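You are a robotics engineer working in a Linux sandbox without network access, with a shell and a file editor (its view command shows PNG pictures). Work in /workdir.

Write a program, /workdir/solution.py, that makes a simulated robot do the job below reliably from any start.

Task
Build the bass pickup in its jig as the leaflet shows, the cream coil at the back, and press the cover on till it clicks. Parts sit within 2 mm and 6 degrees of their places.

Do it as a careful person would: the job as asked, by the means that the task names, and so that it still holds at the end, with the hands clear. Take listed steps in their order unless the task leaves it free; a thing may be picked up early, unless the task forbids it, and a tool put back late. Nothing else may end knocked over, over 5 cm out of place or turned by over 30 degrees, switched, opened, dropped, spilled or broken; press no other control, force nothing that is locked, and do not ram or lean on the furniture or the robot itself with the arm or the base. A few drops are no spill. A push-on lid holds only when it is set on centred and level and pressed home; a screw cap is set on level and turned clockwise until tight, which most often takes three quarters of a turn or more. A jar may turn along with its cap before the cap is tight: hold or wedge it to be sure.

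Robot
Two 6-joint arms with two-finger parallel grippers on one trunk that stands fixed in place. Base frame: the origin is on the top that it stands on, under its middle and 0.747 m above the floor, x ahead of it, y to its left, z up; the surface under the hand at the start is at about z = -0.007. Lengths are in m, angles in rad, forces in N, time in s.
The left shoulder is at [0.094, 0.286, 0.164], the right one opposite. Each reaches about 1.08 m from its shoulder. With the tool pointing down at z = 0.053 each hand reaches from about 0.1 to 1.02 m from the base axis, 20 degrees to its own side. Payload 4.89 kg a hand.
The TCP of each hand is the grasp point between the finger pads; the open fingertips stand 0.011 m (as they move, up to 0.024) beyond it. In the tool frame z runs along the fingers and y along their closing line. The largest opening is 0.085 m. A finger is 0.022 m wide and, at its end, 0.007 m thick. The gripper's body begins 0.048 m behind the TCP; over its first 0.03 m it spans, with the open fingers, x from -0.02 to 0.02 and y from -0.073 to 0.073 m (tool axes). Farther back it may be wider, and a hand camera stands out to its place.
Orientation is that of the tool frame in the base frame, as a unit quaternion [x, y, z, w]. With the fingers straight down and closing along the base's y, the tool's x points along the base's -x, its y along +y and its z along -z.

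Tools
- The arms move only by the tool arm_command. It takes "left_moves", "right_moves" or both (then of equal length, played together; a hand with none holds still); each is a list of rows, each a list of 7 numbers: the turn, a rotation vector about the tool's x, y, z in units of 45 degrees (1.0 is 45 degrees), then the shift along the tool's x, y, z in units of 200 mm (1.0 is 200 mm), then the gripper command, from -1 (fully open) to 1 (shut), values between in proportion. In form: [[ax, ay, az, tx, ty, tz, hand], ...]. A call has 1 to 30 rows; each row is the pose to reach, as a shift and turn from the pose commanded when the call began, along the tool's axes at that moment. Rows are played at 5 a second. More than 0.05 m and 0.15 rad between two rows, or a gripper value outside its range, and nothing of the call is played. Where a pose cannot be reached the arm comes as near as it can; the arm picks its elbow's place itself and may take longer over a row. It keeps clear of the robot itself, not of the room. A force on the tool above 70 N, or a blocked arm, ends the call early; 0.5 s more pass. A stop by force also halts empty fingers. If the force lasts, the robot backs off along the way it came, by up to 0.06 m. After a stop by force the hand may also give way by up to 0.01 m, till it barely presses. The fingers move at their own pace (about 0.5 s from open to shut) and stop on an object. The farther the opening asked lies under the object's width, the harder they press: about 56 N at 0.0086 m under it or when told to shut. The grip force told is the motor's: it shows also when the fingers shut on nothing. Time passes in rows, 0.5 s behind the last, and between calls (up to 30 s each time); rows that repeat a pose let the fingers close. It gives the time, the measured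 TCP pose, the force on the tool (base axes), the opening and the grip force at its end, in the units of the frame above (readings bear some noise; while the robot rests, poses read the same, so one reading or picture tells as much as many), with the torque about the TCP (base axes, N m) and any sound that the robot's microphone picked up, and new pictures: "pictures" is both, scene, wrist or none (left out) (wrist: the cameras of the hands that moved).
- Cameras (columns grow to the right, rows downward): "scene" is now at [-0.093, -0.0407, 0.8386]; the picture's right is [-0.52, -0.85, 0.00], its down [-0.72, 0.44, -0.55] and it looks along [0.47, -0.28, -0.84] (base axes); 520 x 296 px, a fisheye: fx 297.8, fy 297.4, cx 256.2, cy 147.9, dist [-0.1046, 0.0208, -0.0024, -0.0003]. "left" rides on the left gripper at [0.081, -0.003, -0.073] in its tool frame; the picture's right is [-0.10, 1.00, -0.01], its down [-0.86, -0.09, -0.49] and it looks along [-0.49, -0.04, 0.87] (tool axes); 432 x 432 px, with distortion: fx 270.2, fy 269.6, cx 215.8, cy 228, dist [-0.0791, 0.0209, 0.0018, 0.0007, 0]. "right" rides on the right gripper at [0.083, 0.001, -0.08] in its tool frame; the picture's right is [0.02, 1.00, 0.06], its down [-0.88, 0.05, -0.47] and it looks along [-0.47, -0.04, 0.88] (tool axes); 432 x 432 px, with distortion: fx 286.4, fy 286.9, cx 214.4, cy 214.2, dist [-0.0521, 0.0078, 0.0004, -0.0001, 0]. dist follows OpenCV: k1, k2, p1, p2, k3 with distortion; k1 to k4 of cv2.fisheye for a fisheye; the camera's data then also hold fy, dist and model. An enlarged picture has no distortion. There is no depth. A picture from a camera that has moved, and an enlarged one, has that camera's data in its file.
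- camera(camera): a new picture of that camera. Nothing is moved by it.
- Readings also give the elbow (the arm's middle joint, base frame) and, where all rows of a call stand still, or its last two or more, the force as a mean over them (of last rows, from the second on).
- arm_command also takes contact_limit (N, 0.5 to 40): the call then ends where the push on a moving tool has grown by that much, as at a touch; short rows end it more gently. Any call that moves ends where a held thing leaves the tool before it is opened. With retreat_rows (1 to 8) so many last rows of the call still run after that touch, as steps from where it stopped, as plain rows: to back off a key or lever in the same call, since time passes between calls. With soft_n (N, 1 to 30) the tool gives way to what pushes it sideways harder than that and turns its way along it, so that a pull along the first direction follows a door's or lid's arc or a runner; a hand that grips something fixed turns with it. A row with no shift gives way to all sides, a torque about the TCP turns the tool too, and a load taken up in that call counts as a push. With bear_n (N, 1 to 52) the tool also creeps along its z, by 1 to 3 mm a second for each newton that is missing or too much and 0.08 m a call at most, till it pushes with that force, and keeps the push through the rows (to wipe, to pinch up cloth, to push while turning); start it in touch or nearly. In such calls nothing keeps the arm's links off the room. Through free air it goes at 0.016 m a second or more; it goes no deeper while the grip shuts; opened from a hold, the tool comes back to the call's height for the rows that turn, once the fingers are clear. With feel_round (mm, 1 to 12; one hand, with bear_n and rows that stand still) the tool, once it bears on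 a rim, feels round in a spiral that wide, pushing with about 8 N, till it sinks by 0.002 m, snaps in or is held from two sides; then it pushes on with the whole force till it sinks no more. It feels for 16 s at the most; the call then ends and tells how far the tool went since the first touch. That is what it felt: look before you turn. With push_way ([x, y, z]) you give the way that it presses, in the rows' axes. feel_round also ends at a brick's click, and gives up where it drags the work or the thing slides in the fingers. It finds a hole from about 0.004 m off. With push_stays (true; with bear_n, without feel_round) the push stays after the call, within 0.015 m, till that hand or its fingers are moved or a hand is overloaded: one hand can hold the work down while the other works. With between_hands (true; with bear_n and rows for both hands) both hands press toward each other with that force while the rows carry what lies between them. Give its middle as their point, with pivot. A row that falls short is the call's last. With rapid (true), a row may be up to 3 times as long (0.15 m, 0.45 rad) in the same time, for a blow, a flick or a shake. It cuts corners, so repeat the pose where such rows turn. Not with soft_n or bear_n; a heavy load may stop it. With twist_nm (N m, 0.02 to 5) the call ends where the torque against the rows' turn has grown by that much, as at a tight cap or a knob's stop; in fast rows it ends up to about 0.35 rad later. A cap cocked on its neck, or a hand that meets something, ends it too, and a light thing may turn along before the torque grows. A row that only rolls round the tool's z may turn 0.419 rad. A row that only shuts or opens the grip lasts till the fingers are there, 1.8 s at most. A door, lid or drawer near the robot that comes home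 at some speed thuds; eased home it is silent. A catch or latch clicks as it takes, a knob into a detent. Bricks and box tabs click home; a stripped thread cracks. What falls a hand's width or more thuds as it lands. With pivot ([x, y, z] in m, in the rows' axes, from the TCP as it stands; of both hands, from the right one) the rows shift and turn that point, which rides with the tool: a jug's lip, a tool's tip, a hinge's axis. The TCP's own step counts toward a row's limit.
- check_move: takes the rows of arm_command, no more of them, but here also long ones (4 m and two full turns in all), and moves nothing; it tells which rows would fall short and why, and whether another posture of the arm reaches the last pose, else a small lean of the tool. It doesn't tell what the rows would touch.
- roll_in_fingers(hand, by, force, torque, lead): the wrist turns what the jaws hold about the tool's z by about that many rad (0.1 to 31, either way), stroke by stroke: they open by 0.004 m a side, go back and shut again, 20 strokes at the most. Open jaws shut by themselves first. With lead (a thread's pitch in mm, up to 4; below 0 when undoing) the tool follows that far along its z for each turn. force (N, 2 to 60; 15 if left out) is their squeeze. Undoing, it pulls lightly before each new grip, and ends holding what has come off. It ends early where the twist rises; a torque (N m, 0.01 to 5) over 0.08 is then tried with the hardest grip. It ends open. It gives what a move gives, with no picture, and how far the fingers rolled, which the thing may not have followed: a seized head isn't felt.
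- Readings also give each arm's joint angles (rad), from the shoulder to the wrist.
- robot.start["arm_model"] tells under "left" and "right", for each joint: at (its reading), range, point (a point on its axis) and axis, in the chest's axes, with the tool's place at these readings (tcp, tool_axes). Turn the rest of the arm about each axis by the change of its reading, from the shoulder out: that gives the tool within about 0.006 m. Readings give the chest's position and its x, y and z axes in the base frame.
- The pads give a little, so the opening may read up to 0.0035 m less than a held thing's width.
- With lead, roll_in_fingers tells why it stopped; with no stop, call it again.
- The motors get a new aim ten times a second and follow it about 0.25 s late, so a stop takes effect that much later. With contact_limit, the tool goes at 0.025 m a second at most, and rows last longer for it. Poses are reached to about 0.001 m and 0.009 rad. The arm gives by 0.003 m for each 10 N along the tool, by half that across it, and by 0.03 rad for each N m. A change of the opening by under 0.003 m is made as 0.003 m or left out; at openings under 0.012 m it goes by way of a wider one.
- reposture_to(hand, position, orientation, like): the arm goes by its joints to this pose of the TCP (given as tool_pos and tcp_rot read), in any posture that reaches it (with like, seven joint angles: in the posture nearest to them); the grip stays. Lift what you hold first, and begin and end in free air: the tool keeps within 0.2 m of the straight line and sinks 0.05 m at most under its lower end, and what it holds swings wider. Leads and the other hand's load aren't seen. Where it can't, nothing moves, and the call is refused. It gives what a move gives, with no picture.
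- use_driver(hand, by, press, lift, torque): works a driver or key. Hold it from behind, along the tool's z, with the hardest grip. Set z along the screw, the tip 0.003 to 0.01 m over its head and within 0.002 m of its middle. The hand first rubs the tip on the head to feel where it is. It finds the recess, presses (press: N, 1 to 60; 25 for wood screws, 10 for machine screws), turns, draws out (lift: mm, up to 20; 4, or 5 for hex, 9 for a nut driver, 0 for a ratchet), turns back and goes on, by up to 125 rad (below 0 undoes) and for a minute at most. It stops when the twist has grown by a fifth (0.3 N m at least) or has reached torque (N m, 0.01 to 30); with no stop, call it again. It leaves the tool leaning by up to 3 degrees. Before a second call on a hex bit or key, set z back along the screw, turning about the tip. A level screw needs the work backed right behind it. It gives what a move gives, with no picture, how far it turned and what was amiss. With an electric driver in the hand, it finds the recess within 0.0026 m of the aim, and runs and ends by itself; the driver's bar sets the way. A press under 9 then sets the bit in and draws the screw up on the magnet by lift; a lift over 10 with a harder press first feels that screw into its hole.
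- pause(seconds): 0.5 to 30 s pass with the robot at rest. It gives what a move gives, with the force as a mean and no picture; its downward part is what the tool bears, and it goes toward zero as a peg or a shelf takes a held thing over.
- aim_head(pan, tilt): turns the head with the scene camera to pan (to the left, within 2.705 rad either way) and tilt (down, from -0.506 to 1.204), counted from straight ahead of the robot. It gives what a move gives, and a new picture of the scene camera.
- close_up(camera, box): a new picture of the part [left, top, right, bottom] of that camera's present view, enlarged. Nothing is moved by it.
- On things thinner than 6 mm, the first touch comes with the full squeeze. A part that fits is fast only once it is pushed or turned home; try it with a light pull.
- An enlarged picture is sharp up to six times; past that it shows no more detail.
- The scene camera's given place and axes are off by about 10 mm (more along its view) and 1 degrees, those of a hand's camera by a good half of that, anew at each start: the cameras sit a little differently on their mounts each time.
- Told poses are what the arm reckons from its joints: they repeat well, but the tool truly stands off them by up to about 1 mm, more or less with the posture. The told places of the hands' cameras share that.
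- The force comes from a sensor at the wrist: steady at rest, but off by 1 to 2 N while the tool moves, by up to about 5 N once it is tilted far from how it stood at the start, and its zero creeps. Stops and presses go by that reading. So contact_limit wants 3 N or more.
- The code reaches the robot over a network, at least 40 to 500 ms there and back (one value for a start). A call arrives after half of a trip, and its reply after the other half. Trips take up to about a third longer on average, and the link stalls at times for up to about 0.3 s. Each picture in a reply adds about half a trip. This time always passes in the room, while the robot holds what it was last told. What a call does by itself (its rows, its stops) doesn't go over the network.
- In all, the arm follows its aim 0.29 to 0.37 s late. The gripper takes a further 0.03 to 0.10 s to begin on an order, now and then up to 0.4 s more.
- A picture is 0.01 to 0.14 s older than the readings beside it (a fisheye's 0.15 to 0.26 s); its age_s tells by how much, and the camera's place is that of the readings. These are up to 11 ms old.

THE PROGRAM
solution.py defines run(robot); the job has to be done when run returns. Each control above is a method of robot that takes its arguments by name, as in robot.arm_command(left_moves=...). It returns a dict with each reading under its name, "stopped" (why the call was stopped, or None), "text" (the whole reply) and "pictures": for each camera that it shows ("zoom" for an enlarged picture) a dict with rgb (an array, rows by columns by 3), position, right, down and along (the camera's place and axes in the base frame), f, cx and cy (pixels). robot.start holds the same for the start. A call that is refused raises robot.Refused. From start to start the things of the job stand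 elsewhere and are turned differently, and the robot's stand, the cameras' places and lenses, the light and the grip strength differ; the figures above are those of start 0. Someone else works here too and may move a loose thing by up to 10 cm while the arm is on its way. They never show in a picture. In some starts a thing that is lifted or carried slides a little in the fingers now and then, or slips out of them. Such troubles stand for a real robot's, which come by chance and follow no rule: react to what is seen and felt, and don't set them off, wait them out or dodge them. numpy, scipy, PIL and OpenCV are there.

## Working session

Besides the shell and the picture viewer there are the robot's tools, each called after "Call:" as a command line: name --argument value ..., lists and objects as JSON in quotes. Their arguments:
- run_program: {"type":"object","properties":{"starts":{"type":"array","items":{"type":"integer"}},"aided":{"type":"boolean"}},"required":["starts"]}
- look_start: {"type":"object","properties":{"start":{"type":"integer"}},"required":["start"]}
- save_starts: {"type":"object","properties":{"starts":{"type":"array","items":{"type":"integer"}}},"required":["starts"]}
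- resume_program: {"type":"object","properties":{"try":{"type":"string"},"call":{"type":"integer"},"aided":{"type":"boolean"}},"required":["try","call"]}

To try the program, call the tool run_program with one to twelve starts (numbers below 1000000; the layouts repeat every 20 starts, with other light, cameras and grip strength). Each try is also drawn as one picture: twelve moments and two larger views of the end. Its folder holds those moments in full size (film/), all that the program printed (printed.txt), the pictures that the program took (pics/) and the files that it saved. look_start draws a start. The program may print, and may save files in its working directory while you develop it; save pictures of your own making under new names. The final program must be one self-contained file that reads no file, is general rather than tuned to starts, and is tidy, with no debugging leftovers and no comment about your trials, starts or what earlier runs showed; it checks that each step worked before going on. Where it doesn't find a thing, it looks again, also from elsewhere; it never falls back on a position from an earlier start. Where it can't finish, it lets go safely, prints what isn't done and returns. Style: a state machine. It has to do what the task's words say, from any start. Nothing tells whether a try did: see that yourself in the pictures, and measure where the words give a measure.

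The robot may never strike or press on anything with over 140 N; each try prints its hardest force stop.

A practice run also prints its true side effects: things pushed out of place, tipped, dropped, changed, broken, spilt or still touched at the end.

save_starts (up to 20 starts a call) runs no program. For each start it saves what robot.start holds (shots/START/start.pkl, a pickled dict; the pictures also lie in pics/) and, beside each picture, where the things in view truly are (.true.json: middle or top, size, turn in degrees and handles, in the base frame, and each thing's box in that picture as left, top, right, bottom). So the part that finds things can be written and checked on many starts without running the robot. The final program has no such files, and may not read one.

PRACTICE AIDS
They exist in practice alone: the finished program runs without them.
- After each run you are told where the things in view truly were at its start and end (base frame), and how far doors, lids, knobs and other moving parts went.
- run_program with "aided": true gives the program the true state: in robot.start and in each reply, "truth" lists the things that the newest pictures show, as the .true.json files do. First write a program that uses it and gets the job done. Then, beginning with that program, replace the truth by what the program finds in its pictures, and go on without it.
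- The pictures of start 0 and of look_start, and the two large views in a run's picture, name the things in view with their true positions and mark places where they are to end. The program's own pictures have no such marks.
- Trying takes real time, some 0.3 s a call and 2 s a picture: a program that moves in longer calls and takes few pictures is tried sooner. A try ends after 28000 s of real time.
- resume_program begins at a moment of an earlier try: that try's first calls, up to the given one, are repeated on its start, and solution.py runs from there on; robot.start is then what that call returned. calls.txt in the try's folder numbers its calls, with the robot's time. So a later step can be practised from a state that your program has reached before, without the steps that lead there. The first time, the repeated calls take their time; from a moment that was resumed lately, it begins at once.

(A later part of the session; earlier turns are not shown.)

```bash
sed -n 946,1360p /workdir/solution.py
```

```text
def tidied(shape, pose):
    """A pose without a tilt that is too slight to be told. A pole stands under its top end or lies level."""
    if not isinstance(shape, Pole):
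        return levelled(pose) if shape.rise(pose) < shape.half[2] + 1 else pose
    axis = pose[:3, 2] * np.copysign(1, pose[2, 2])
    if axis[2] > 0.75:
        return shift(*place(pose) + shape.half[2] * (axis - (0, 0, 1)))
    return shift(*place(pose)) @ turn(z=np.arctan2(axis[1], axis[0])) @ LYING


def along_sight(pose, view, shares):
    """The pose moved along the line of sight by these shares of its distance."""
    return [shift(*share * (place(pose) - place(view.camera))) @ pose for share in shares]


def level_spread(pose, rise=0.1):
    """A spread that leaves a thing free to slide and to turn about the vertical, but not to tilt."""
    upward = np.abs(pose[2, :3]) > 0.7
    return np.r_[np.where(upward, rise, 3), np.where(upward, 0.1, 0.002)]


# ---------------------------------------------------------------- measuring

def find_jig(views, middle, reach, yaws):
    """Fits a jig of nominal size, which may seem nearer or farther than it is; gives pose and agreement."""
    shape, fits = jig_shape(1.0), [(shift(*middle), 0.0)]
    for rough in scan(views, shape, FLAT, middle, reach, 1.5, yaws, 4):
        guesses = [pose @ shift(x, y) @ turn(z=yaw)
                   for pose in along_sight(rough, views[0], np.arange(-0.12, 0.121, 0.015))
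                   for x, y, yaw in product(range(-6, 7, 2), range(-4, 5, 1), (-0.02, 0.02))]
        fits.append(best_fit(views, shape, [rough] + guesses, (10, 10, 20, 0.02, 0.02, 0.1)))
    return max(fits, key=lambda fit: fit[1])


def back_side_first(views, pose):
    """Turns a jig's pose so that its red tab is at the back."""
    shape = jig_shape(1.0)

    def redness(option):
        tones = [view.tone(shape, option) for view in views]
        return sum(tone[0] - tone[1] for tone in tones if tone is not None)

    return max(pose, pose @ turn(z=PI), key=redness)


def solve_mount(sights, rough, scale):
    """From (view, fitted jig) pairs: the jig's pose, the kit's scale, the camera's correction, the miss in pixels."""
    points = np.array(list(product((-55, 0, 55), (-35, 35), (-3, 7))), float)

    def unpack(values):
        return shift(*values[:3]) @ turn(z=values[3]), scale or values[4], step_pose(values[5:])

    def misses(values):
        jig, size, correction = unpack(values)
        seen = [view.project(apply(view.camera @ inv(view.told @ correction) @ jig, points * size))
                - view.project(apply(fitted, points)) for view, fitted in sights]
        return np.r_[np.ravel(seen), values[5:] / [8, 8, 8, 0.02, 0.02, 0.02], values[4] - 1]

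    start = np.r_[place(rough), heading(rough), 1, np.zeros(6)]
    solution = least_squares(misses, least_squares(misses, start).x, loss="cauchy", x_scale="jac")
    return (*unpack(solution.x), np.median(np.abs(solution.fun)))


def alike(first, second):
    step = pose_step(inv(first) @ second)
    return norm(step[:3]) < 10 and abs(first[:3, 1] @ second[:3, 1]) > 0.85


def holds(thing, leans):
    """Tool poses in which the fingers can shut on a thing, each as (awkwardness, pose, the thing's width)."""
    frame = thing.pose
    if not thing.upright:
        frame = frame @ (inv(LYING) if thing.kind.is_pole else turn(x=-np.copysign(PI / 2, frame[2, 1])))
    long, short, top = np.abs(frame[:3, :3].T @ thing.pose[:3, :3]).round() @ thing.kind.shape.half
    if long == short:
        ways = product(np.arange(0, 2 * PI, PI / 12), [0], [short], [0])
    else:
        ways = [*product((0, PI), [0], [short], [offset for offset in range(-32, 33, 8) if abs(offset) < long + 5]),
                *product((-PI / 2, PI / 2), [0], [long], (0, -7, 7, -10, 10)),
                *product((-PI / 2, PI / 2), (-3.6 / long, 3.6 / long), [long], (-8, 8))]
    deepest = min(thing.kind.depth, 2 * top - 1.3 if thing.upright or thing.kind.is_pole else 0.65 * top)
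    for (yaw, skew, half, offset), lean, depth in product(ways, leans, {deepest, min(deepest, 4.3)}):
        over_equator = depth < deepest and half == top
        low_corner_misses = offset * lean > 0 and abs(offset) + 11 > long + short - half
        if not (over_equator or low_corner_misses):
            tips = frame @ turn(z=yaw + skew) @ shift(offset, 0, top - depth + 8 * abs(np.sin(lean))) @ turn(y=lean)
            cost = abs(offset) / 8 + 4 * (abs(lean) + (half > short)) + 2 * (skew != 0) + 1.2 * (deepest - depth)
            yield cost, tips @ DOWN @ shift(z=-fingertip(2 * half)), 2 * half


def pinched_axis(hold):
    """Which of a held part's axes runs from finger to finger."""
    return np.abs(hold[1, :3]).argmax()


def squared_hold(hold):
    """A part's pose in the tool frame once the shut fingers have centred and squared it."""
    across = hold[:3, pinched_axis(hold)]
    squaring = Rotation.align_vectors((0, np.sign(across[1]), 0), across)[0].as_matrix()
    return pose_of((hold[0, 3], 0, hold[2, 3]), squaring @ hold[:3, :3])


# ---------------------------------------------------------------- the job

SEARCH_HEIGHT = 20.0   # the jig is looked for about so far over the top, till its height is measured
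LOOK_HEIGHT = 75.0     # the first look at a part is from this far over its grasp
CARRY_HEIGHT = 46.0    # what travels stays this far over the board, or over the top that it came from
MOST_VISITS = 80       # of one state for one step
SHUFFLES = (           # where a part is offered to its seat, in turn
    (0, 0), (0, 0), (0.5, 0), (-0.5, 0), (0, 0), (0, -0.4), (0, 0.4), (0.4, -0.4),
    (0, 0), (0.9, 0), (-0.9, 0), (-0.4, -0.4), (0, 1), (0, -1), (1.4, 0), (-1.4, 0))
ROUND = 4              # so many offers end with feeling round for the seat, and then with measuring anew
CALIBRATION_STATIONS = (    # the tool's yaw, roll and pitch, its offset from the jig along x and y, its distance
    (PI / 2, 0, 0, -15, 0, 130), (PI / 2, 0, 0, -15, -60, 110), (PI / 2, 0, 0, -15, 0, 65), (0, -0.5, 0, -15, 0, 90),
    (0, 0, 0, -15, -65, 100), (0, 0, 0.4, -15, 0, 80), (0, 0, 0, -15, 65, 100), (0, 0.5, 0, -15, 0, 90),
    (-PI / 2, 0, 0.5, -15, 0, 80), (-PI / 2, 0, -0.3, -15, 0, 100), (-PI / 2, 0, 0, 60, 0, 150),
    (-PI / 2, 0, 0, -55, 0, 190), (-PI / 2, 0, 0, -15, 60, 110), (-PI / 2, 0, 0, -15, 0, 65))
PRESS_PLACES = (0, -25, 25)    # along the cover, in turn
PITCH = 0.96           # of the hand that takes a lying pole to stand it up


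class Job:
    """The state machine: each state is a method that returns the next one."""

    def __init__(self, robot):
        self.robot = robot
        self.arms = [Arm(robot, "right"), Arm(robot, "left")]
        self.arm = None                # the arm that is not parked
        self.bench = None
        self.head_correction = np.eye(4)
        self.target = None             # the thing being fetched
        self.hold = None               # its pose in the tool frame
        self.gap = 0.0                 # the room between each finger and it on the way down
        self.first_view = None
        self.lifts = 0                 # how often any part was lifted
        self.offers = 0                # how often the held part was offered to its seat
        self.reviewed = False
        self.last_seen = None          # where a part went missing
        self.unswept = []              # places still to be searched with a hand camera
        self.misses = []               # sightings that a closer look did not bear out
        self.failed_grasps = []
        self.visits = Counter()

    def run(self):
        state = self.clear
        while state:
            self.visits[state] += 1
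            try:
                state = state() if self.visits[state] <= MOST_VISITS else self.give_up
            except (self.robot.Refused, ValueError):
                state = self.recover

    @property
    def step(self):
        return next((step for step in self.bench.steps if not step.done), None)

    @property
    def seat(self):
        return self.bench.jig @ self.step.seat

    @property
    def width(self):
        """That of the target between the fingers."""
        return 2 * self.target.kind.shape.half[pinched_axis(self.hold)]

    @property
    def over_seat(self):
        """How much higher than its seat the held target is."""
        return (self.arm.pose @ self.hold)[2, 3] - self.seat[2, 3]

    # ---- helpers

    def head_views(self, pan=0.0, tilt=1.1):
        """Enlarged views that together cover the top in front of the robot."""
        lens = self.robot.aim_head(pan=pan, tilt=tilt)["pictures"]["scene"]
        middles = apply(inv(camera_pose(lens)), list(product((130, 430), (300, 0, -300), [0])))
        replies = [self.robot.close_up(camera="scene", box=zoom_box(lens, middle, 370)) for middle in middles]
        return [View(reply["pictures"]["zoom"], self.head_correction) for reply in replies]

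    def use(self, arm):
        """Makes this the working arm, or with None parks both."""
        if arm is not self.arm:
            if self.arm:
                self.withdraw()
                self.arm.park()
            self.arm = arm
            if arm:
                arm.swing(*place(self.bench.pose)[:2])
                if not arm.calibrated:
                    self.calibrate(self.bench.pose, self.bench.scale)
                self.bench.jig = at_height(self.bench.jig, arm.jig_height or self.bench.jig[2, 3])

    def calibrate(self, rough, scale=None):
        """Looks at the jig from many sides to learn how the arm's camera sits; gives the jig's pose and scale."""
        arm, sights = self.arm, []
        for yaw, roll, pitch, *offset in CALIBRATION_STATIONS:
            attitude = turn(z=arm.outward * yaw) @ turn(arm.outward * roll, pitch) @ DOWN
            arm.move(shift(*place(rough)) @ attitude @ shift(*np.multiply(offset, (1, arm.outward, -1))))
            view = arm.look(place(rough), 160 if sights else 240)
            pose, mark = self.sight_jig(view, rough)
            if mark > 0.5:
                rough = rough if sights else at_height(levelled(pose), rough[2, 3])
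                sights.append((view, pose))
        if len(sights) < 9:
            return None
        jig, scale, correction, miss = solve_mount(sights, rough, scale)
        if miss > 2:
            return None
        arm.correction, arm.calibrated, arm.jig_height = correction, True, jig[2, 3]
        return jig, scale

    def sight_jig(self, view, rough):
        """Where a jig of nominal size would have to be to look like the one in the view."""
        if self.bench is None:
            return find_jig([view], place(rough), 35, heading(rough) + np.array([-0.04, 0, 0.04]))
        jig, offsets = self.bench.jig, np.arange(-14, 14.1, 1.0)
        guesses = [pose @ shift(x, y) for pose in along_sight(jig, view, (-0.04, 0, 0.04))
                   for x, y in product(offsets, offsets)]
        pose, mark = best_fit([view], self.bench.assembly, [jig] + guesses, (10, 10, 10, 0.02, 0.02, 0.05))
        return along_sight(pose, view, [1 / self.bench.scale - 1])[0], mark

    def track_jig(self, screen):
        """Measures the jig anew, past a thing (pose, shape) that hides some of it; tells whether it showed."""
        bench = self.bench
        view = self.arm.look(place(bench.jig), 150, [(screen[0], screen[1].blocks + [[-1], [1]])])
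        guesses = [bench.jig @ shift(x, y) for x, y in product(range(-5, 6), repeat=2)]
        pose, mark = best_fit([view], bench.assembly, [bench.jig] + guesses, (3, 3, 0.01, 0.0002, 0.0002, 0.02), 2)
        if mark < 0.33:
            return False
        bench.jig = at_height(levelled(pose), bench.jig[2, 3])
        return True

    def doubt(self, thing):
        """What speaks against a sighting: its place among look-alikes, and closer looks in vain."""
        x, y, _ = place(inv(self.bench.pose) @ thing.pose) / self.bench.scale
        on_leaflet = y > 205 and abs(x) < 320
        on_label = -295 < x < -170 and -118 < y < -95
        on_jig = abs(x) < 55 and abs(y) < 35
        on_robot = apart(thing.pose, FLAT) < 55 or any(apart(thing.pose, shift(*arm.base)) < 100 for arm in self.arms)
        in_vain = sum(miss.kind is thing.kind and apart(miss.pose, thing.pose) < 8 for miss in self.misses)
        return 0.3 * on_leaflet + 0.2 * on_robot + 0.1 * (on_label or on_jig) + 0.15 * in_vain

    def catalogue(self, views):
        """Lists the parts that are still needed as the head camera shows them."""
        bench = self.bench
        needed = Counter(step.kind for step in bench.steps if not step.done)
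        bench.loose = []
        for view in views:
            view.camera = view.told @ self.head_correction
            view.screens = bench.screens
        for kind in sorted(needed, key=lambda kind: -kind.shape.half.prod()):
            things = bench.sightings(views, kind, (290, 0, bench.board_top), (290, 430), 100 if kind.is_pole else 50)
            for thing in things:
                thing.mark -= self.doubt(thing)
            rank = 0
            for thing in sorted(things, key=lambda thing: -thing.mark):
                if (rank < needed[kind] + 2 * kind.is_pole and thing.mark > (0.33 if rank < needed[kind] else 0.45)
                        and not bench.is_taken(thing, bench.loose, views[0])):
                    thing.likely, rank = rank < needed[kind], rank + 1
                    bench.loose.append(thing)

    def spot(self, view, kind, middle, reach):
        """The best fit of a kind of part in an area of a hand camera's view, leaving out the other known things."""
        bench, best = self.bench, Thing(kind, shift(*middle), 0.0)
        others = [thing for thing in bench.loose if thing is not self.target and thing.likely]
        near = bench.sightings([view], kind, middle, reach, 12)
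        for seen in [seen for seen in near if not bench.is_taken(seen, others, view)][:4]:
            lying = is_lying_pole(kind.shape, seen.pose)
            farthest = 0.1 if kind.is_pole else 0.02    # a pole may stand behind what it seems to stand on
            poses = along_sight(seen.pose, view, [0] if lying else np.arange(-0.1, farthest + 0.001, 0.01))
            guesses = [shift(x, y) @ pose for pose in poses for x, y in product(range(-2, 3), repeat=2)]
            pose, _ = best_fit([view], kind.shape, [seen.pose] + guesses, level_spread(seen.pose, 0.01 if lying else 3))
            fit = Thing(kind, pose, kind.mark(view, pose))
            if fit.mark > best.mark and kind.has_colour(view, pose) and not bench.is_taken(fit, others, view):
                best = fit
        return best

    def notice(self, view, spot):
        """Lists the part for this step if the view shows one resting near the spot; tells whether it does."""
        thing = self.spot(view, self.step.kind, place(at_height(spot, self.bench.board_top)), 75)
        believed = thing.mark - self.doubt(thing) / 2 > SURE - 0.08
        if believed:
            self.bench.loose.append(thing)
        return believed

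    def triangulate(self, thing, first, second):
        """A thing's pose from two views. If it rests on a known surface, that tells its height better than they do."""
        shape, views = thing.kind.shape, [first, second]
        if thing.askew:
            return tidied(shape, refine(views, shape, thing.pose, (1, 1, 1, 0.02, 0.02, 0.02)))
        guesses = along_sight(thing.pose, first, np.r_[0, -0.1:0.101:0.003])
        if is_lying_pole(shape, thing.pose):
            guesses.extend(thing.pose @ LYING_NUDGES)
        elif not thing.kind.is_pole:
            guesses += [guess @ shift(x) for guess in guesses for x in range(-4, 5)]
        pose, mark = best_fit(views, shape, guesses, level_spread(thing.pose, 3))
        rested = self.bench.settle(shape, pose, place(first.camera))
        rested = refine(views, shape, rested, level_spread(rested, 0.01))
        if abs(rested[2, 3] - pose[2, 3]) < 1.8 or agreement(views, shape, rested) > mark - 0.03:
            pose = rested
        if not thing.kind.is_pole:
            tilts = [guess @ turn(y=angle) for guess in along_sight(pose, first, np.r_[0, -0.06:0.061:0.004])
                     for angle in np.r_[0, -0.5:0.51:0.02]]
            tilted, tilted_mark = best_fit(views, shape, tilts, (3, 3, 3, 0.05, 0.1, 0.1))
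            if tilted_mark > mark + 0.08 and norm(tilted[2, :3] - pose[2, :3]) > 0.07:
                pose = tilted
        return refine([second], shape, pose, level_spread(pose, 0.01))

    def grasps(self, arm, leans):
        """Ways to take the target, as (cost, tool pose, gap), the best first."""
        thing, options = self.target, []
        for (cost, pose, width), gap in product(holds(thing, leans), (5, 2.5)):
            if arm.may_reach(pose) and width + 2 * gap < WIDE_OPEN - 2:
                room = self.bench.clearance(arm, pose, width + 2 * gap, thing)
                cost += (max(0, 6 - room) + 3 * max(0, 2 - room) + 1.2 * (5 - gap) + 0.2 * abs(arm.roll(pose))
                         + 3 * sum(alike(pose, failed) for failed in self.failed_grasps))
                options.append((cost, pose, gap))
        return sorted(options, key=lambda option: option[0])

    def plan_grasp(self):
        """Picks an arm and a hold for the target that are within reach; tells whether there is one."""
        for leans, dearest in (((0,), 12), ((0, -0.3, 0.3, -0.55, 0.55), 40)):
            for arm in sorted(self.arms, key=lambda arm: arm is not self.arm):
                refused = []
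                for cost, pose, gap in self.grasps(arm, leans):
                    if cost > dearest or any(norm(pose_step(inv(pose) @ other)[3:]) < 0.24 for other in refused):
                        continue
                    self.use(arm)
                    above, near = self.approach(pose)
                    if arm.calibrated and arm.can_reach(*self.route(above), near, pose):
                        self.hold, self.gap = inv(pose) @ self.target.pose, gap
                        return True
                    refused.append(pose)
        return False

    def approach(self, grasp):
        """The two poses by which the hand comes to a grasp."""
        near = grasp @ shift(z=-self.target.kind.depth - 22)
        return at_height(near, grasp[2, 3] + LOOK_HEIGHT), near

    def overlook(self, spot, aside=0, roll=0):
        """A wide view of a place on the board, from a hand that stands so far aside; None if it can't get there."""
        arm = self.arm
        arm.width = WIDE_OPEN
        for lean in (0, -0.45):
            stations = [at_height(levelled(spot), self.bench.board_top) @ turn(z=yaw) @ turn(y=lean) @ DOWN
                        @ shift(-30, aside, -150) for yaw in np.arange(0, 2 * PI, PI / 3)]
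            for station in sorted(stations, key=lambda pose: abs(arm.roll(pose) - roll)):
                if (arm.may_reach(station) and self.bench.clearance(arm, station, WIDE_OPEN) > 15
                        and arm.can_reach(*self.route(station)) and arm.move(*self.route(station))):
                    return arm.look((*place(spot)[:2], self.bench.board_top + 15), 210, self.bench.screens)
        return None

    def hub(self, z):
        """The tool's pose over the jig at this height."""
        return pose_of(place(at_height(self.bench.pose, z)), DOWN)

    def route(self, goal):
        """Waypoints to a pose, by way of the jig when that is no great detour."""
        hub = self.hub(max(goal[2, 3], self.arm.pose[2, 3]))
        if min(apart(self.arm.pose, hub), apart(hub, goal), apart(self.arm.pose, goal)) < 100:
            return [goal]
        return [hub, goal]

    def lift(self, below):
        """Raises the tool till what reaches so far below it may travel."""
        return self.arm.rise_to(self.bench.board_top + CARRY_HEIGHT + below, stride=15)

    def holding(self):
        return self.hold is not None and self.arm.width < self.width and abs(self.arm.opening - self.width) < 3

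    def measure_hold(self):
        """Measures how the target sits in the fingers; tells whether it showed."""
        arm, kind = self.arm, self.target.kind
        held = arm.pose @ self.hold
        view = arm.look(place(held), kind.field)
        still = refine([view], kind.shape, held, (0.3, 0.3, 0.05, 0.002, 0.003, 0.005))
        still_mark = agreement([view], kind.shape, still)
        pinch = arm.pose @ shift(z=fingertip(self.width) - kind.depth / 2)
        slid = [pinch @ shift(x, 0, z) @ turn(y=angle) @ inv(pinch) @ held
                for x, z, angle in product(range(-10, 11), range(-4, 9), np.arange(-0.3, 0.31, 0.03))]
        pose, mark = best_fit([view], kind.shape, [held] + slid, (1.5, 0.3, 1.5, 0.004, 0.04, 0.005), prior=held)
        slide = pose_step(inv(still) @ pose)
        slight = norm(slide[:3]) < 1.8 and abs(slide[4]) < 0.03
        if slight and mark > still_mark:
            still = still @ shift(y=slide[1]) @ turn(z=slide[5])
        if mark < still_mark + (0.15 if slight else 0.07):
            pose = still @ shift((inv(still) @ held)[0, 3] / 2)    # one view tells lengthwise no better than the grasp
        self.hold = inv(arm.pose) @ pose
        return mark > 0.45

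    def correct_hold(self, higher):
        """A touch has shown the held part to be so much higher than it looked: it is nearer along the line of sight."""
        arm = self.arm
        held = arm.pose @ self.hold
        sight = place(arm.pose @ arm.mount @ arm.correction) - place(held)
        self.hold = inv(arm.pose) @ shift(*sight * 0.8 * higher / sight[2]) @ held

    def facing(self, frame, tool):
        """A tool pose given in a frame that may be turned end for end, whichever suits the wrist."""
        return min((frame @ turn(z=yaw) @ tool for yaw in (0, PI)), key=lambda pose: abs(self.arm.roll(pose)))

    def tool_for_seat(self, height, shuffle=(0, 0)):
        """The aim that holds the target so high over its seat. A turn finer than the arm can make is left out."""
        arm = self.arm
        goal = self.facing(self.seat @ shift(*shuffle, height), inv(self.hold))
        if norm(pose_step(inv(arm.pose) @ goal)[3:]) > 0.01:
            return goal
        foot = apply(self.hold, (0, 0, -self.step.kind.shape.half[2]))
        return pose_of(apply(goal, foot) - arm.pose[:3, :3] @ foot, arm.aim)

    def let_go(self):
        self.arm.grip(self.width + 7)
        self.arm.move(self.arm.aim @ shift(z=-20), stride=8)
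```

```bash
sed -n 1361,1770p /workdir/solution.py
```

```text
        self.lift(25)

    def feel(self, tool):
        """Lowers the hand till it touches; gives its height over this pose."""
        self.arm.move(shift(z=-3.5) @ tool, stride=2, contact_limit=4)
        return self.arm.pose[2, 3] - tool[2, 3]

    def withdraw(self):
        """Takes the hand back to over the jig, where it is free to rise, and up from there."""
        if self.arm and self.bench:
            self.lift(50)
            self.arm.width = WIDE_OPEN
            self.arm.move(self.hub(self.arm.pose[2, 3]), self.hub(PARK_HEIGHT - 100))

    def find_stage(self, radius, attitudes):
        """A free spot on the board where the hand can take these poses, given from the spot; None without one."""
        arm, bench, asked = self.arm, self.bench, 0
        spots = bench.free_spots(radius)
        for spot in sorted(spots, key=lambda spot: apart(spot, arm.pose) + 0.5 * apart(spot, bench.pose)):
            stages = [spot @ turn(z=yaw) for yaw in np.arange(0, 2 * PI, PI / 6)]
            for stage in sorted(stages, key=lambda stage: abs(arm.roll(stage @ attitudes[0]))):
                poses = [stage @ attitude for attitude in attitudes]
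                if all(arm.may_reach(pose) and bench.clearance(arm, pose, self.width + 8) > 2 for pose in poses):
                    if arm.can_reach(*self.route(at_height(poses[0], arm.pose[2, 3])), *poses):
                        return stage
                    asked += 1
                    if asked > 60:
                        return None
        return None

    def lower_onto(self, goal):
        """Carries the held part over to a tool pose and lowers it till it touches; tells whether it is still held."""
        arm = self.arm
        if arm.move(*self.route(at_height(goal, max(arm.pose[2, 3], goal[2, 3] + 8))), stride=25):
            if arm.move(shift(z=5) @ goal, stride=5, contact_limit=8):
                arm.move(shift(z=-3) @ goal, stride=1.5, contact_limit=3)
        return self.holding()

    # ---- states

    def clear(self):
        """Swings both arms out of the head camera's view."""
        for arm in self.arms:
            arm.park()
        return self.find_bench

    def find_bench(self):
        """Finds the jig with the head camera, then measures it and both cameras' errors."""
        self.use(None)
        again = self.visits[self.find_bench] - 1
        views = self.head_views(0.2 * np.sin(2 * again), 1.1 - 0.02 * again)
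        rough, mark = find_jig(views, np.array([300, 0, SEARCH_HEIGHT]), (280, 400), np.arange(0, PI, 0.06))
        if mark < 0.6:
            return self.find_bench
        rough = back_side_first(views, rough)
        self.arm = self.arms[again % 2]
        self.arm.swing(*place(rough)[:2])
        share = (SEARCH_HEIGHT - rough[2, 3]) / (rough[2, 3] - views[0].camera[2, 3])
        measured = self.calibrate(levelled(along_sight(rough, views[0], [share])[0]))
        if measured is None:
            return self.find_bench
        self.bench = Bench(*measured)
        self.last_seen = self.bench.pose
        seeming = along_sight(rough, views[0], [self.bench.scale - 1])[0]
        self.head_correction = inv(views[0].told) @ self.bench.pose @ inv(seeming) @ views[0].told
        self.catalogue(views)
        return self.choose

    def survey(self):
        """Looks over the whole top anew with the head camera."""
        self.use(None)
        again = self.visits[self.survey] - 1
        self.catalogue(self.head_views(0.1 * np.sin(2 * again)))
        return self.choose

    def search(self):
        """Looks from two sides for a part that has fallen or sits badly, however it may lie."""
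        self.use(self.arm or self.arms[0])
        bench, kind = self.bench, self.step.kind
        roll = 1.5 * np.sin(2 * self.visits[self.search] - 2)
        views = [view for view in (self.overlook(self.last_seen, aside, roll) for aside in (-45, 45)) if view]
        things = bench.fallen(views, kind, place(at_height(self.last_seen, bench.board_top + 22)), 70)
        thing = max(things, key=lambda thing: thing.mark - self.doubt(thing) / 5, default=Thing(kind, self.seat, 0))
        any_lost = self.lifts > sum(step.done for step in bench.steps)
        if thing.mark - self.doubt(thing) / 5 < SURE + (-0.08 if any_lost else 0.07):
            if any(self.notice(view, self.last_seen) for view in views):
                return self.choose
            may_be_seated = apart(self.last_seen, self.seat) < 20 and not self.visits[self.verify]
            return self.verify if may_be_seated else self.survey
        if norm(place(thing.pose) - place(self.seat)) < 2 and self.visits[self.press] < self.visits[self.grasp]:
            return self.verify
        self.target, self.first_view, self.last_seen = thing, views[0], thing.pose
        bench.loose.append(thing)
        return self.grasp

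    def sweep(self):
        """Searches the whole top with a hand camera, beginning where the part was last seen."""
        self.use(self.arm or self.arms[0])
        if self.visits[self.sweep] == 1:
            spots = [shift(x, y) for x, y in product(range(60, 541, 120), range(-360, 361, 120))]
            self.unswept = sorted(spots, key=lambda spot: apart(spot, self.last_seen))
        while self.unswept:
            spot = self.unswept.pop(0)
            view = self.overlook(spot)
            if view and self.notice(view, spot):
                return self.choose
        return self.give_up

    def choose(self):
        """Picks the part for the next step; one that lies in the way on the jig comes first."""
        if self.step is None:
            return self.finish
        things = [thing for thing in self.bench.loose if thing.kind is self.step.kind]
        if things:
            in_the_way = [thing for thing in things if thing.likely and apart(thing.pose, self.bench.jig) < 55]
            self.target = max(in_the_way or things, key=lambda thing: thing.mark)
            return self.locate
        tries = self.visits[self.grasp]
        looks = (self.survey, 1 + tries), (self.search, 1 + tries), (self.survey, 2 + tries), (self.verify, 1)
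        return next((state for state, times in looks if self.visits[state] < times), self.sweep)

    def locate(self):
        """Takes a first close look at the target, and one from another angle if it doesn't show."""
        thing, bench = self.target, self.bench
        if not self.plan_grasp():
            return self.pass_over
        arm, kind = self.arm, thing.kind
        arm.width = self.width + 45
        above, _ = self.approach(thing.pose @ inv(self.hold))
        steeper = at_height(above @ shift(x=-45), above[2, 3])
        free = bench.clearance(arm, steeper, arm.width) > 8 and arm.can_reach(*self.route(steeper))
        for station in (steeper, above) if free else (above,):
            if not arm.move(*self.route(station)):
                return self.pass_over
            self.first_view = arm.look(place(thing.pose), kind.field + 40, bench.screens)
            seen = self.spot(self.first_view, kind, place(thing.pose) - (0, 0, kind.shape.rise(thing.pose)), 25)
            if seen.mark > SURE - 0.05:
                break
        else:
            self.failed_grasps.append(thing.pose @ inv(self.hold))
            return self.pass_over
        moved = apart(seen.pose, thing.pose)
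        thing.pose, thing.likely = seen.pose, True
        return self.locate if moved > 15 else self.grasp

    def pass_over(self):
        """The target is not where it seemed to be, or out of reach."""
        self.misses.append(self.target)
        self.bench.loose.remove(self.target)
        if self.arm:
            self.lift(25)
        if self.target.fallen:
            return self.search
        if self.target.mark < 0.62:
            return self.choose
        self.last_seen = self.target.pose
        return self.survey

    def grasp(self):
        """Measures the target from just over it, and takes it."""
        thing, bench = self.target, self.bench
        if not self.plan_grasp():
            return self.pass_over
        arm, kind = self.arm, thing.kind
        arm.width = self.width + 2 * self.gap + 14
        above, near = self.approach(thing.pose @ inv(self.hold))
        if not arm.move(*self.route(above), near, stride=20):
            return self.pass_over
        view = arm.look(place(thing.pose), kind.field, bench.screens)
        pose = self.triangulate(thing, self.first_view, view)
        mark = kind.mark(view, pose)
        believed = mark > SURE - 0.1 * thing.fallen and kind.has_colour(view, pose)
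        if believed and not bench.is_taken(Thing(kind, pose, mark)):
            thing.pose = pose
        elif not thing.fallen:
            self.failed_grasps.append(thing.pose @ inv(self.hold))
            return self.pass_over
        goal = thing.pose @ inv(self.hold)
        arm.grip(self.width + 2 * self.gap)
        arm.move(goal, stride=4, contact_limit=5)
        if norm(place(arm.pose) - place(goal)) < kind.depth / 2:
            arm.grip(self.width - kind.squeeze)
        if not self.holding():
            self.failed_grasps.append(goal)
            self.let_go()
            return self.pass_over if thing.fallen else self.locate
        if kind.is_pole and thing.upright:    # being round, it faces whichever way the hand does
            thing.pose = pose_of(place(thing.pose), levelled(arm.pose))
        self.hold, self.offers, arm.clicked = squared_hold(inv(arm.pose) @ thing.pose), 0, False
        self.lifts += 1
        bench.loose.remove(thing)
        if thing.askew:
            arm.move(arm.aim @ shift(z=-kind.shape.half[2]), stride=3, contact_limit=8)
        self.lift(arm.pose[2, 3] - max(thing.pose[2, 3] - kind.shape.rise(thing.pose), bench.board_top))
        if not self.holding():
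            return self.dropped
        off_middle = abs(apply(inv(self.hold), (0, 0, fingertip(self.width)))[0])
        if self.width != 2 * kind.shape.half[1] or off_middle > 20:
            return self.set_down
        return self.carry if thing.upright else self.stand_up

    def stand_up(self):
        """Lays a lying pole on a free spot, takes it there with the hand pitched, and sets it down on its end."""
        arm, kind = self.arm, self.target.kind
        radius, _, half = kind.shape.half
        self.lift(26)
        if self.hold[0, 2] > 0:
            self.hold = self.hold @ turn(x=PI)
        lying = shift(z=radius) @ LYING
        pitched = [shift(half - 6.2, 0, 1.2) @ turn(y=angle) @ DOWN @ shift(11, 0, -fingertip(self.width))
                   for angle in np.linspace(0, PITCH, 8)]
        slant_hold = inv(pitched[-1]) @ lying
        raising = [shift(z=half + 14) @ turn(y=angle) @ inv(slant_hold) for angle in np.linspace(PI / 2, 0, 7)]
        beyond = shift(z=half - 3) @ turn(y=-0.05) @ inv(slant_hold)
        stage = self.find_stage(30, [lying @ inv(self.hold), pitched[4], pitched[-1], raising[3], beyond])
        if stage is None:
            return self.set_down
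        if not self.lower_onto(stage @ lying @ inv(self.hold)):
            return self.dropped
        stage = shift(z=np.clip((arm.pose @ self.hold)[2, 3] - radius - stage[2, 3], -0.6, 0.6)) @ stage
        arm.grip(self.width + 5)
        if arm.move(*[stage @ shift(z=1) @ pose for pose in pitched]):
            arm.move(stage @ shift(z=-0.3) @ pitched[-1])
            arm.grip(self.width - kind.squeeze)
        self.hold = squared_hold(inv(arm.pose) @ stage @ lying)
        if not (self.holding() and arm.move(*[stage @ pose for pose in raising], stride=10) and self.holding()):
            return self.dropped
        self.measure_hold()
        if not self.lower_onto(stage @ shift(z=half) @ inv(self.hold)):
            return self.dropped
        return self.release

    def set_down(self):
        """Puts the held part on a free spot, to be taken anew. One that lay on its side is leant over to fall flat."""
        thing, shape = self.target, self.target.kind.shape
        self.lift(40)
        goal, rests = thing.pose @ inv(self.hold), [FLAT if thing.upright else LYING]
        if not (thing.upright or thing.kind.is_pole):
            rests = [turn(x=np.copysign(roll, thing.pose[2, 1])) for roll in (0.7, 0.85)]
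        for rest in rests:
            attitude = shift(z=shape.rise(rest)) @ rest @ inv(self.hold)
            stage = self.find_stage(shape.half.max() + 12, [shift(z=4) @ attitude])
            if stage is not None:
                goal = stage @ attitude
                break
        return self.release if self.lower_onto(goal) else self.dropped

    def release(self):
        """Leaves the held part where it has been lowered."""
        thing, held = self.target, self.arm.pose @ self.hold
        thing.pose = levelled(held) @ (LYING if is_lying_pole(thing.kind.shape, held) else FLAT)
        thing.mark, thing.fallen, self.last_seen = 1.0, False, held
        self.bench.loose.append(thing)
        self.let_go()
        return self.verify if self.offers == len(SHUFFLES) else self.locate

    def carry(self):
        """Brings the held part to over its seat, and measures both there."""
        arm, kind = self.arm, self.target.kind
        over = self.tool_for_seat(kind.entry + 14)
        arm.move(at_height(over, max(over[2, 3], arm.pose[2, 3])), stride=25)
        if self.holding() and self.measure_hold() and self.track_jig((arm.pose @ self.hold, kind.shape)):
            arm.move(self.tool_for_seat(kind.entry + 7), stride=8)
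            arm.move(self.tool_for_seat(kind.entry + 3), stride=3, contact_limit=5)
            return self.insert if self.holding() else self.dropped
        return self.set_down if self.holding() else self.dropped

    def insert(self):
        """Lowers the held part into its seat by touch. Where it stops short, it is offered a little aside next."""
        arm, kind = self.arm, self.target.kind
        shuffle = SHUFFLES[self.offers]
        self.offers += 1
        last_of_round = self.offers % ROUND == 0
        if arm.move(self.tool_for_seat(kind.entry + 1.5, shuffle), stride=3, contact_limit=6):
            lowest = max(0, kind.depth - kind.proud) - 0.5    # the fingertips let it go no deeper
            arm.move(self.tool_for_seat(lowest, shuffle), stride=2, contact_limit=kind.push)
        rim = kind.entry * self.bench.scale
        if last_of_round and abs(self.over_seat - rim) < 0.9:
            arm.feel_round(kind.push)
        short = self.over_seat
        if short < kind.guided or (kind.snaps and arm.clicked) or not self.holding():
            self.let_go()
            return self.verify
        late = rim - short
        if -6 < late < -0.9 or 2 < late < 4:
            self.correct_hold(late)
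        raised = shift(z=max(late, 0) + 4) @ arm.aim
        arm.move(raised, raised @ turn(z=0.025 * (-1) ** self.offers), stride=5)    # so that the wrist settles anew
        if not self.holding():
            return self.dropped
        if self.offers == len(SHUFFLES):
            return self.set_down
        return self.carry if late < -0.9 or last_of_round else self.insert

    def verify(self):
        """Looks whether a part sits in the seat."""
        self.use(self.arm or self.arms[0])
        arm, kind = self.arm, self.step.kind
        station = self.facing(self.seat, shift(z=kind.shape.half[2] + 48) @ DOWN)
        arm.move(at_height(station, max(station[2, 3], self.bench.board_top + 75)))
        arm.grip(WIDE_OPEN)
        self.track_jig((self.seat, kind.shape))
        seat = self.seat
        view = arm.look(place(seat) + (0, 0, kind.shape.half[2]), kind.field, self.bench.screens)
        if kind.is_pole:
            guesses, spread = [seat @ shift(z=z) for z in np.arange(0, 14, 0.5)], (0.1, 0.1, 5, 0.003, 0.003, 0.003)
        else:
            guesses = [seat @ shift(z=z) @ turn(y=angle) for z, angle in product(range(7), np.r_[0, -0.09:0.1:0.03])]
            spread = (0.5, 0.5, 3, 0.01, 0.03, 0.02)
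        pose, mark = best_fit([view], kind.shape, guesses, spread, prior=seat)
        miss = pose_step(inv(seat) @ pose)
        shown = mark > SURE and kind.has_colour(view, pose)
        home = shown and norm(miss[:2]) < 1.5 and abs(miss[2]) < 1 and norm(miss[3:]) < 0.03
        self.target = Thing(kind, pose if home else seat, 1.0, likely=shown)
        return self.accept if home and not kind.snaps else self.press

    def press(self):
        """Feels with the shut fingers how high the part stands and pushes it home, the cover till it clicks."""
        arm, kind, turns = self.arm, self.step.kind, self.visits[self.press]
        along = PRESS_PLACES[(turns - 1) % len(PRESS_PLACES)] if kind.snaps else 0
        tool = self.facing(self.seat @ shift(along, 0, kind.shape.half[2]), DOWN @ shift(z=-fingertip(0)))
        arm.grip(0)
        arm.move(shift(z=kind.entry + 4) @ tool, stride=15)
        height = self.feel(tool)
        for force in (25, 40, 52) if kind.snaps else (12, 25):
            if (-2.2 if kind.snaps else 1) < height < kind.guided + 0.5 and (self.target.likely or not kind.is_pole):
                arm.command([arm.aim] * 12, bear_n=force)
                arm.aim = shift(z=-0.4 * force) @ arm.pose    # the arm has given way by about so much
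                arm.move(shift(z=6) @ arm.pose, stride=4)
                height = self.feel(tool)
            if kind.snaps and arm.clicked:
                break
        arm.move(shift(z=20) @ arm.aim, stride=10)
        self.lift(25)
        if kind.snaps and arm.clicked:
            return self.accept
        if height < -2.2:
            return self.survey
        if kind.snaps and height < (kind.guided if turns % len(PRESS_PLACES) else 1.2):
            return self.press if turns < 3 * len(PRESS_PLACES) else self.give_up
        self.last_seen = self.seat
        return self.accept if height < 1.2 else self.search

    def accept(self):
        """Ticks the step off and notes how its part sits."""
        step = self.step
        miss = pose_step(inv(self.seat) @ self.target.pose)
        step.offset = step.offset @ shift(*np.clip(miss[:2] / 2, -0.3, 0.3)) @ turn(z=np.clip(miss[5], -0.01, 0.01))
        step.done = True
        self.bench.refresh()
        self.visits.clear()
        self.last_seen = self.bench.jig
        return self.review if self.step and self.step.kind.snaps and not self.reviewed else self.choose

    def review(self):
        """Looks whether all poles still sit in their holes, before the cover goes on."""
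        arm, bench = self.arm, self.bench
        self.reviewed = True
        arm.move(self.facing(bench.jig, shift(z=90) @ DOWN @ shift(-25)))
        arm.grip(WIDE_OPEN)
        view = arm.look(place(bench.jig) + (0, 0, 24), 100)
        tones = {step: view.tone(step.kind.shape, bench.jig @ step.seat) for step in bench.steps if step.kind.is_pole}
        warmths = {step: tone[0] - tone[2] for step, tone in tones.items() if tone is not None}
        for step, warmth in warmths.items():    # an empty hole shows copper or brass
            like_the_rest = warmth < np.median(list(warmths.values())) + 0.19
            step.done = like_the_rest and step.kind.has_colour(view, bench.jig @ step.seat)
        bench.refresh()
        return self.choose if self.step.kind.snaps else self.verify

    def dropped(self):
        """The part has left the fingers."""
        self.last_seen = self.arm.pose @ self.hold
        self.let_go()
        return self.search

    def recover(self):
        """A call was refused or a fit broke down: frees the hand and takes stock anew."""
        if self.bench is None:
            return self.find_bench
        return self.set_down if self.arm and self.holding() else self.survey

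    def finish(self):
        self.withdraw()
        print("The pickup is built and its cover has clicked home.")

    def give_up(self):
        """Puts down what is held, clears the hand and tells what is left."""
        with suppress(self.robot.Refused, ValueError):
            if self.arm and self.holding():
                self.set_down()
                self.let_go()
            self.withdraw()
        if self.bench:
            print("Not done:", ", ".join(step.name for step in self.bench.steps if not step.done))
        else:
            print("Nothing is done: the jig was not found.")


def run(robot):
    Job(robot).run()
```

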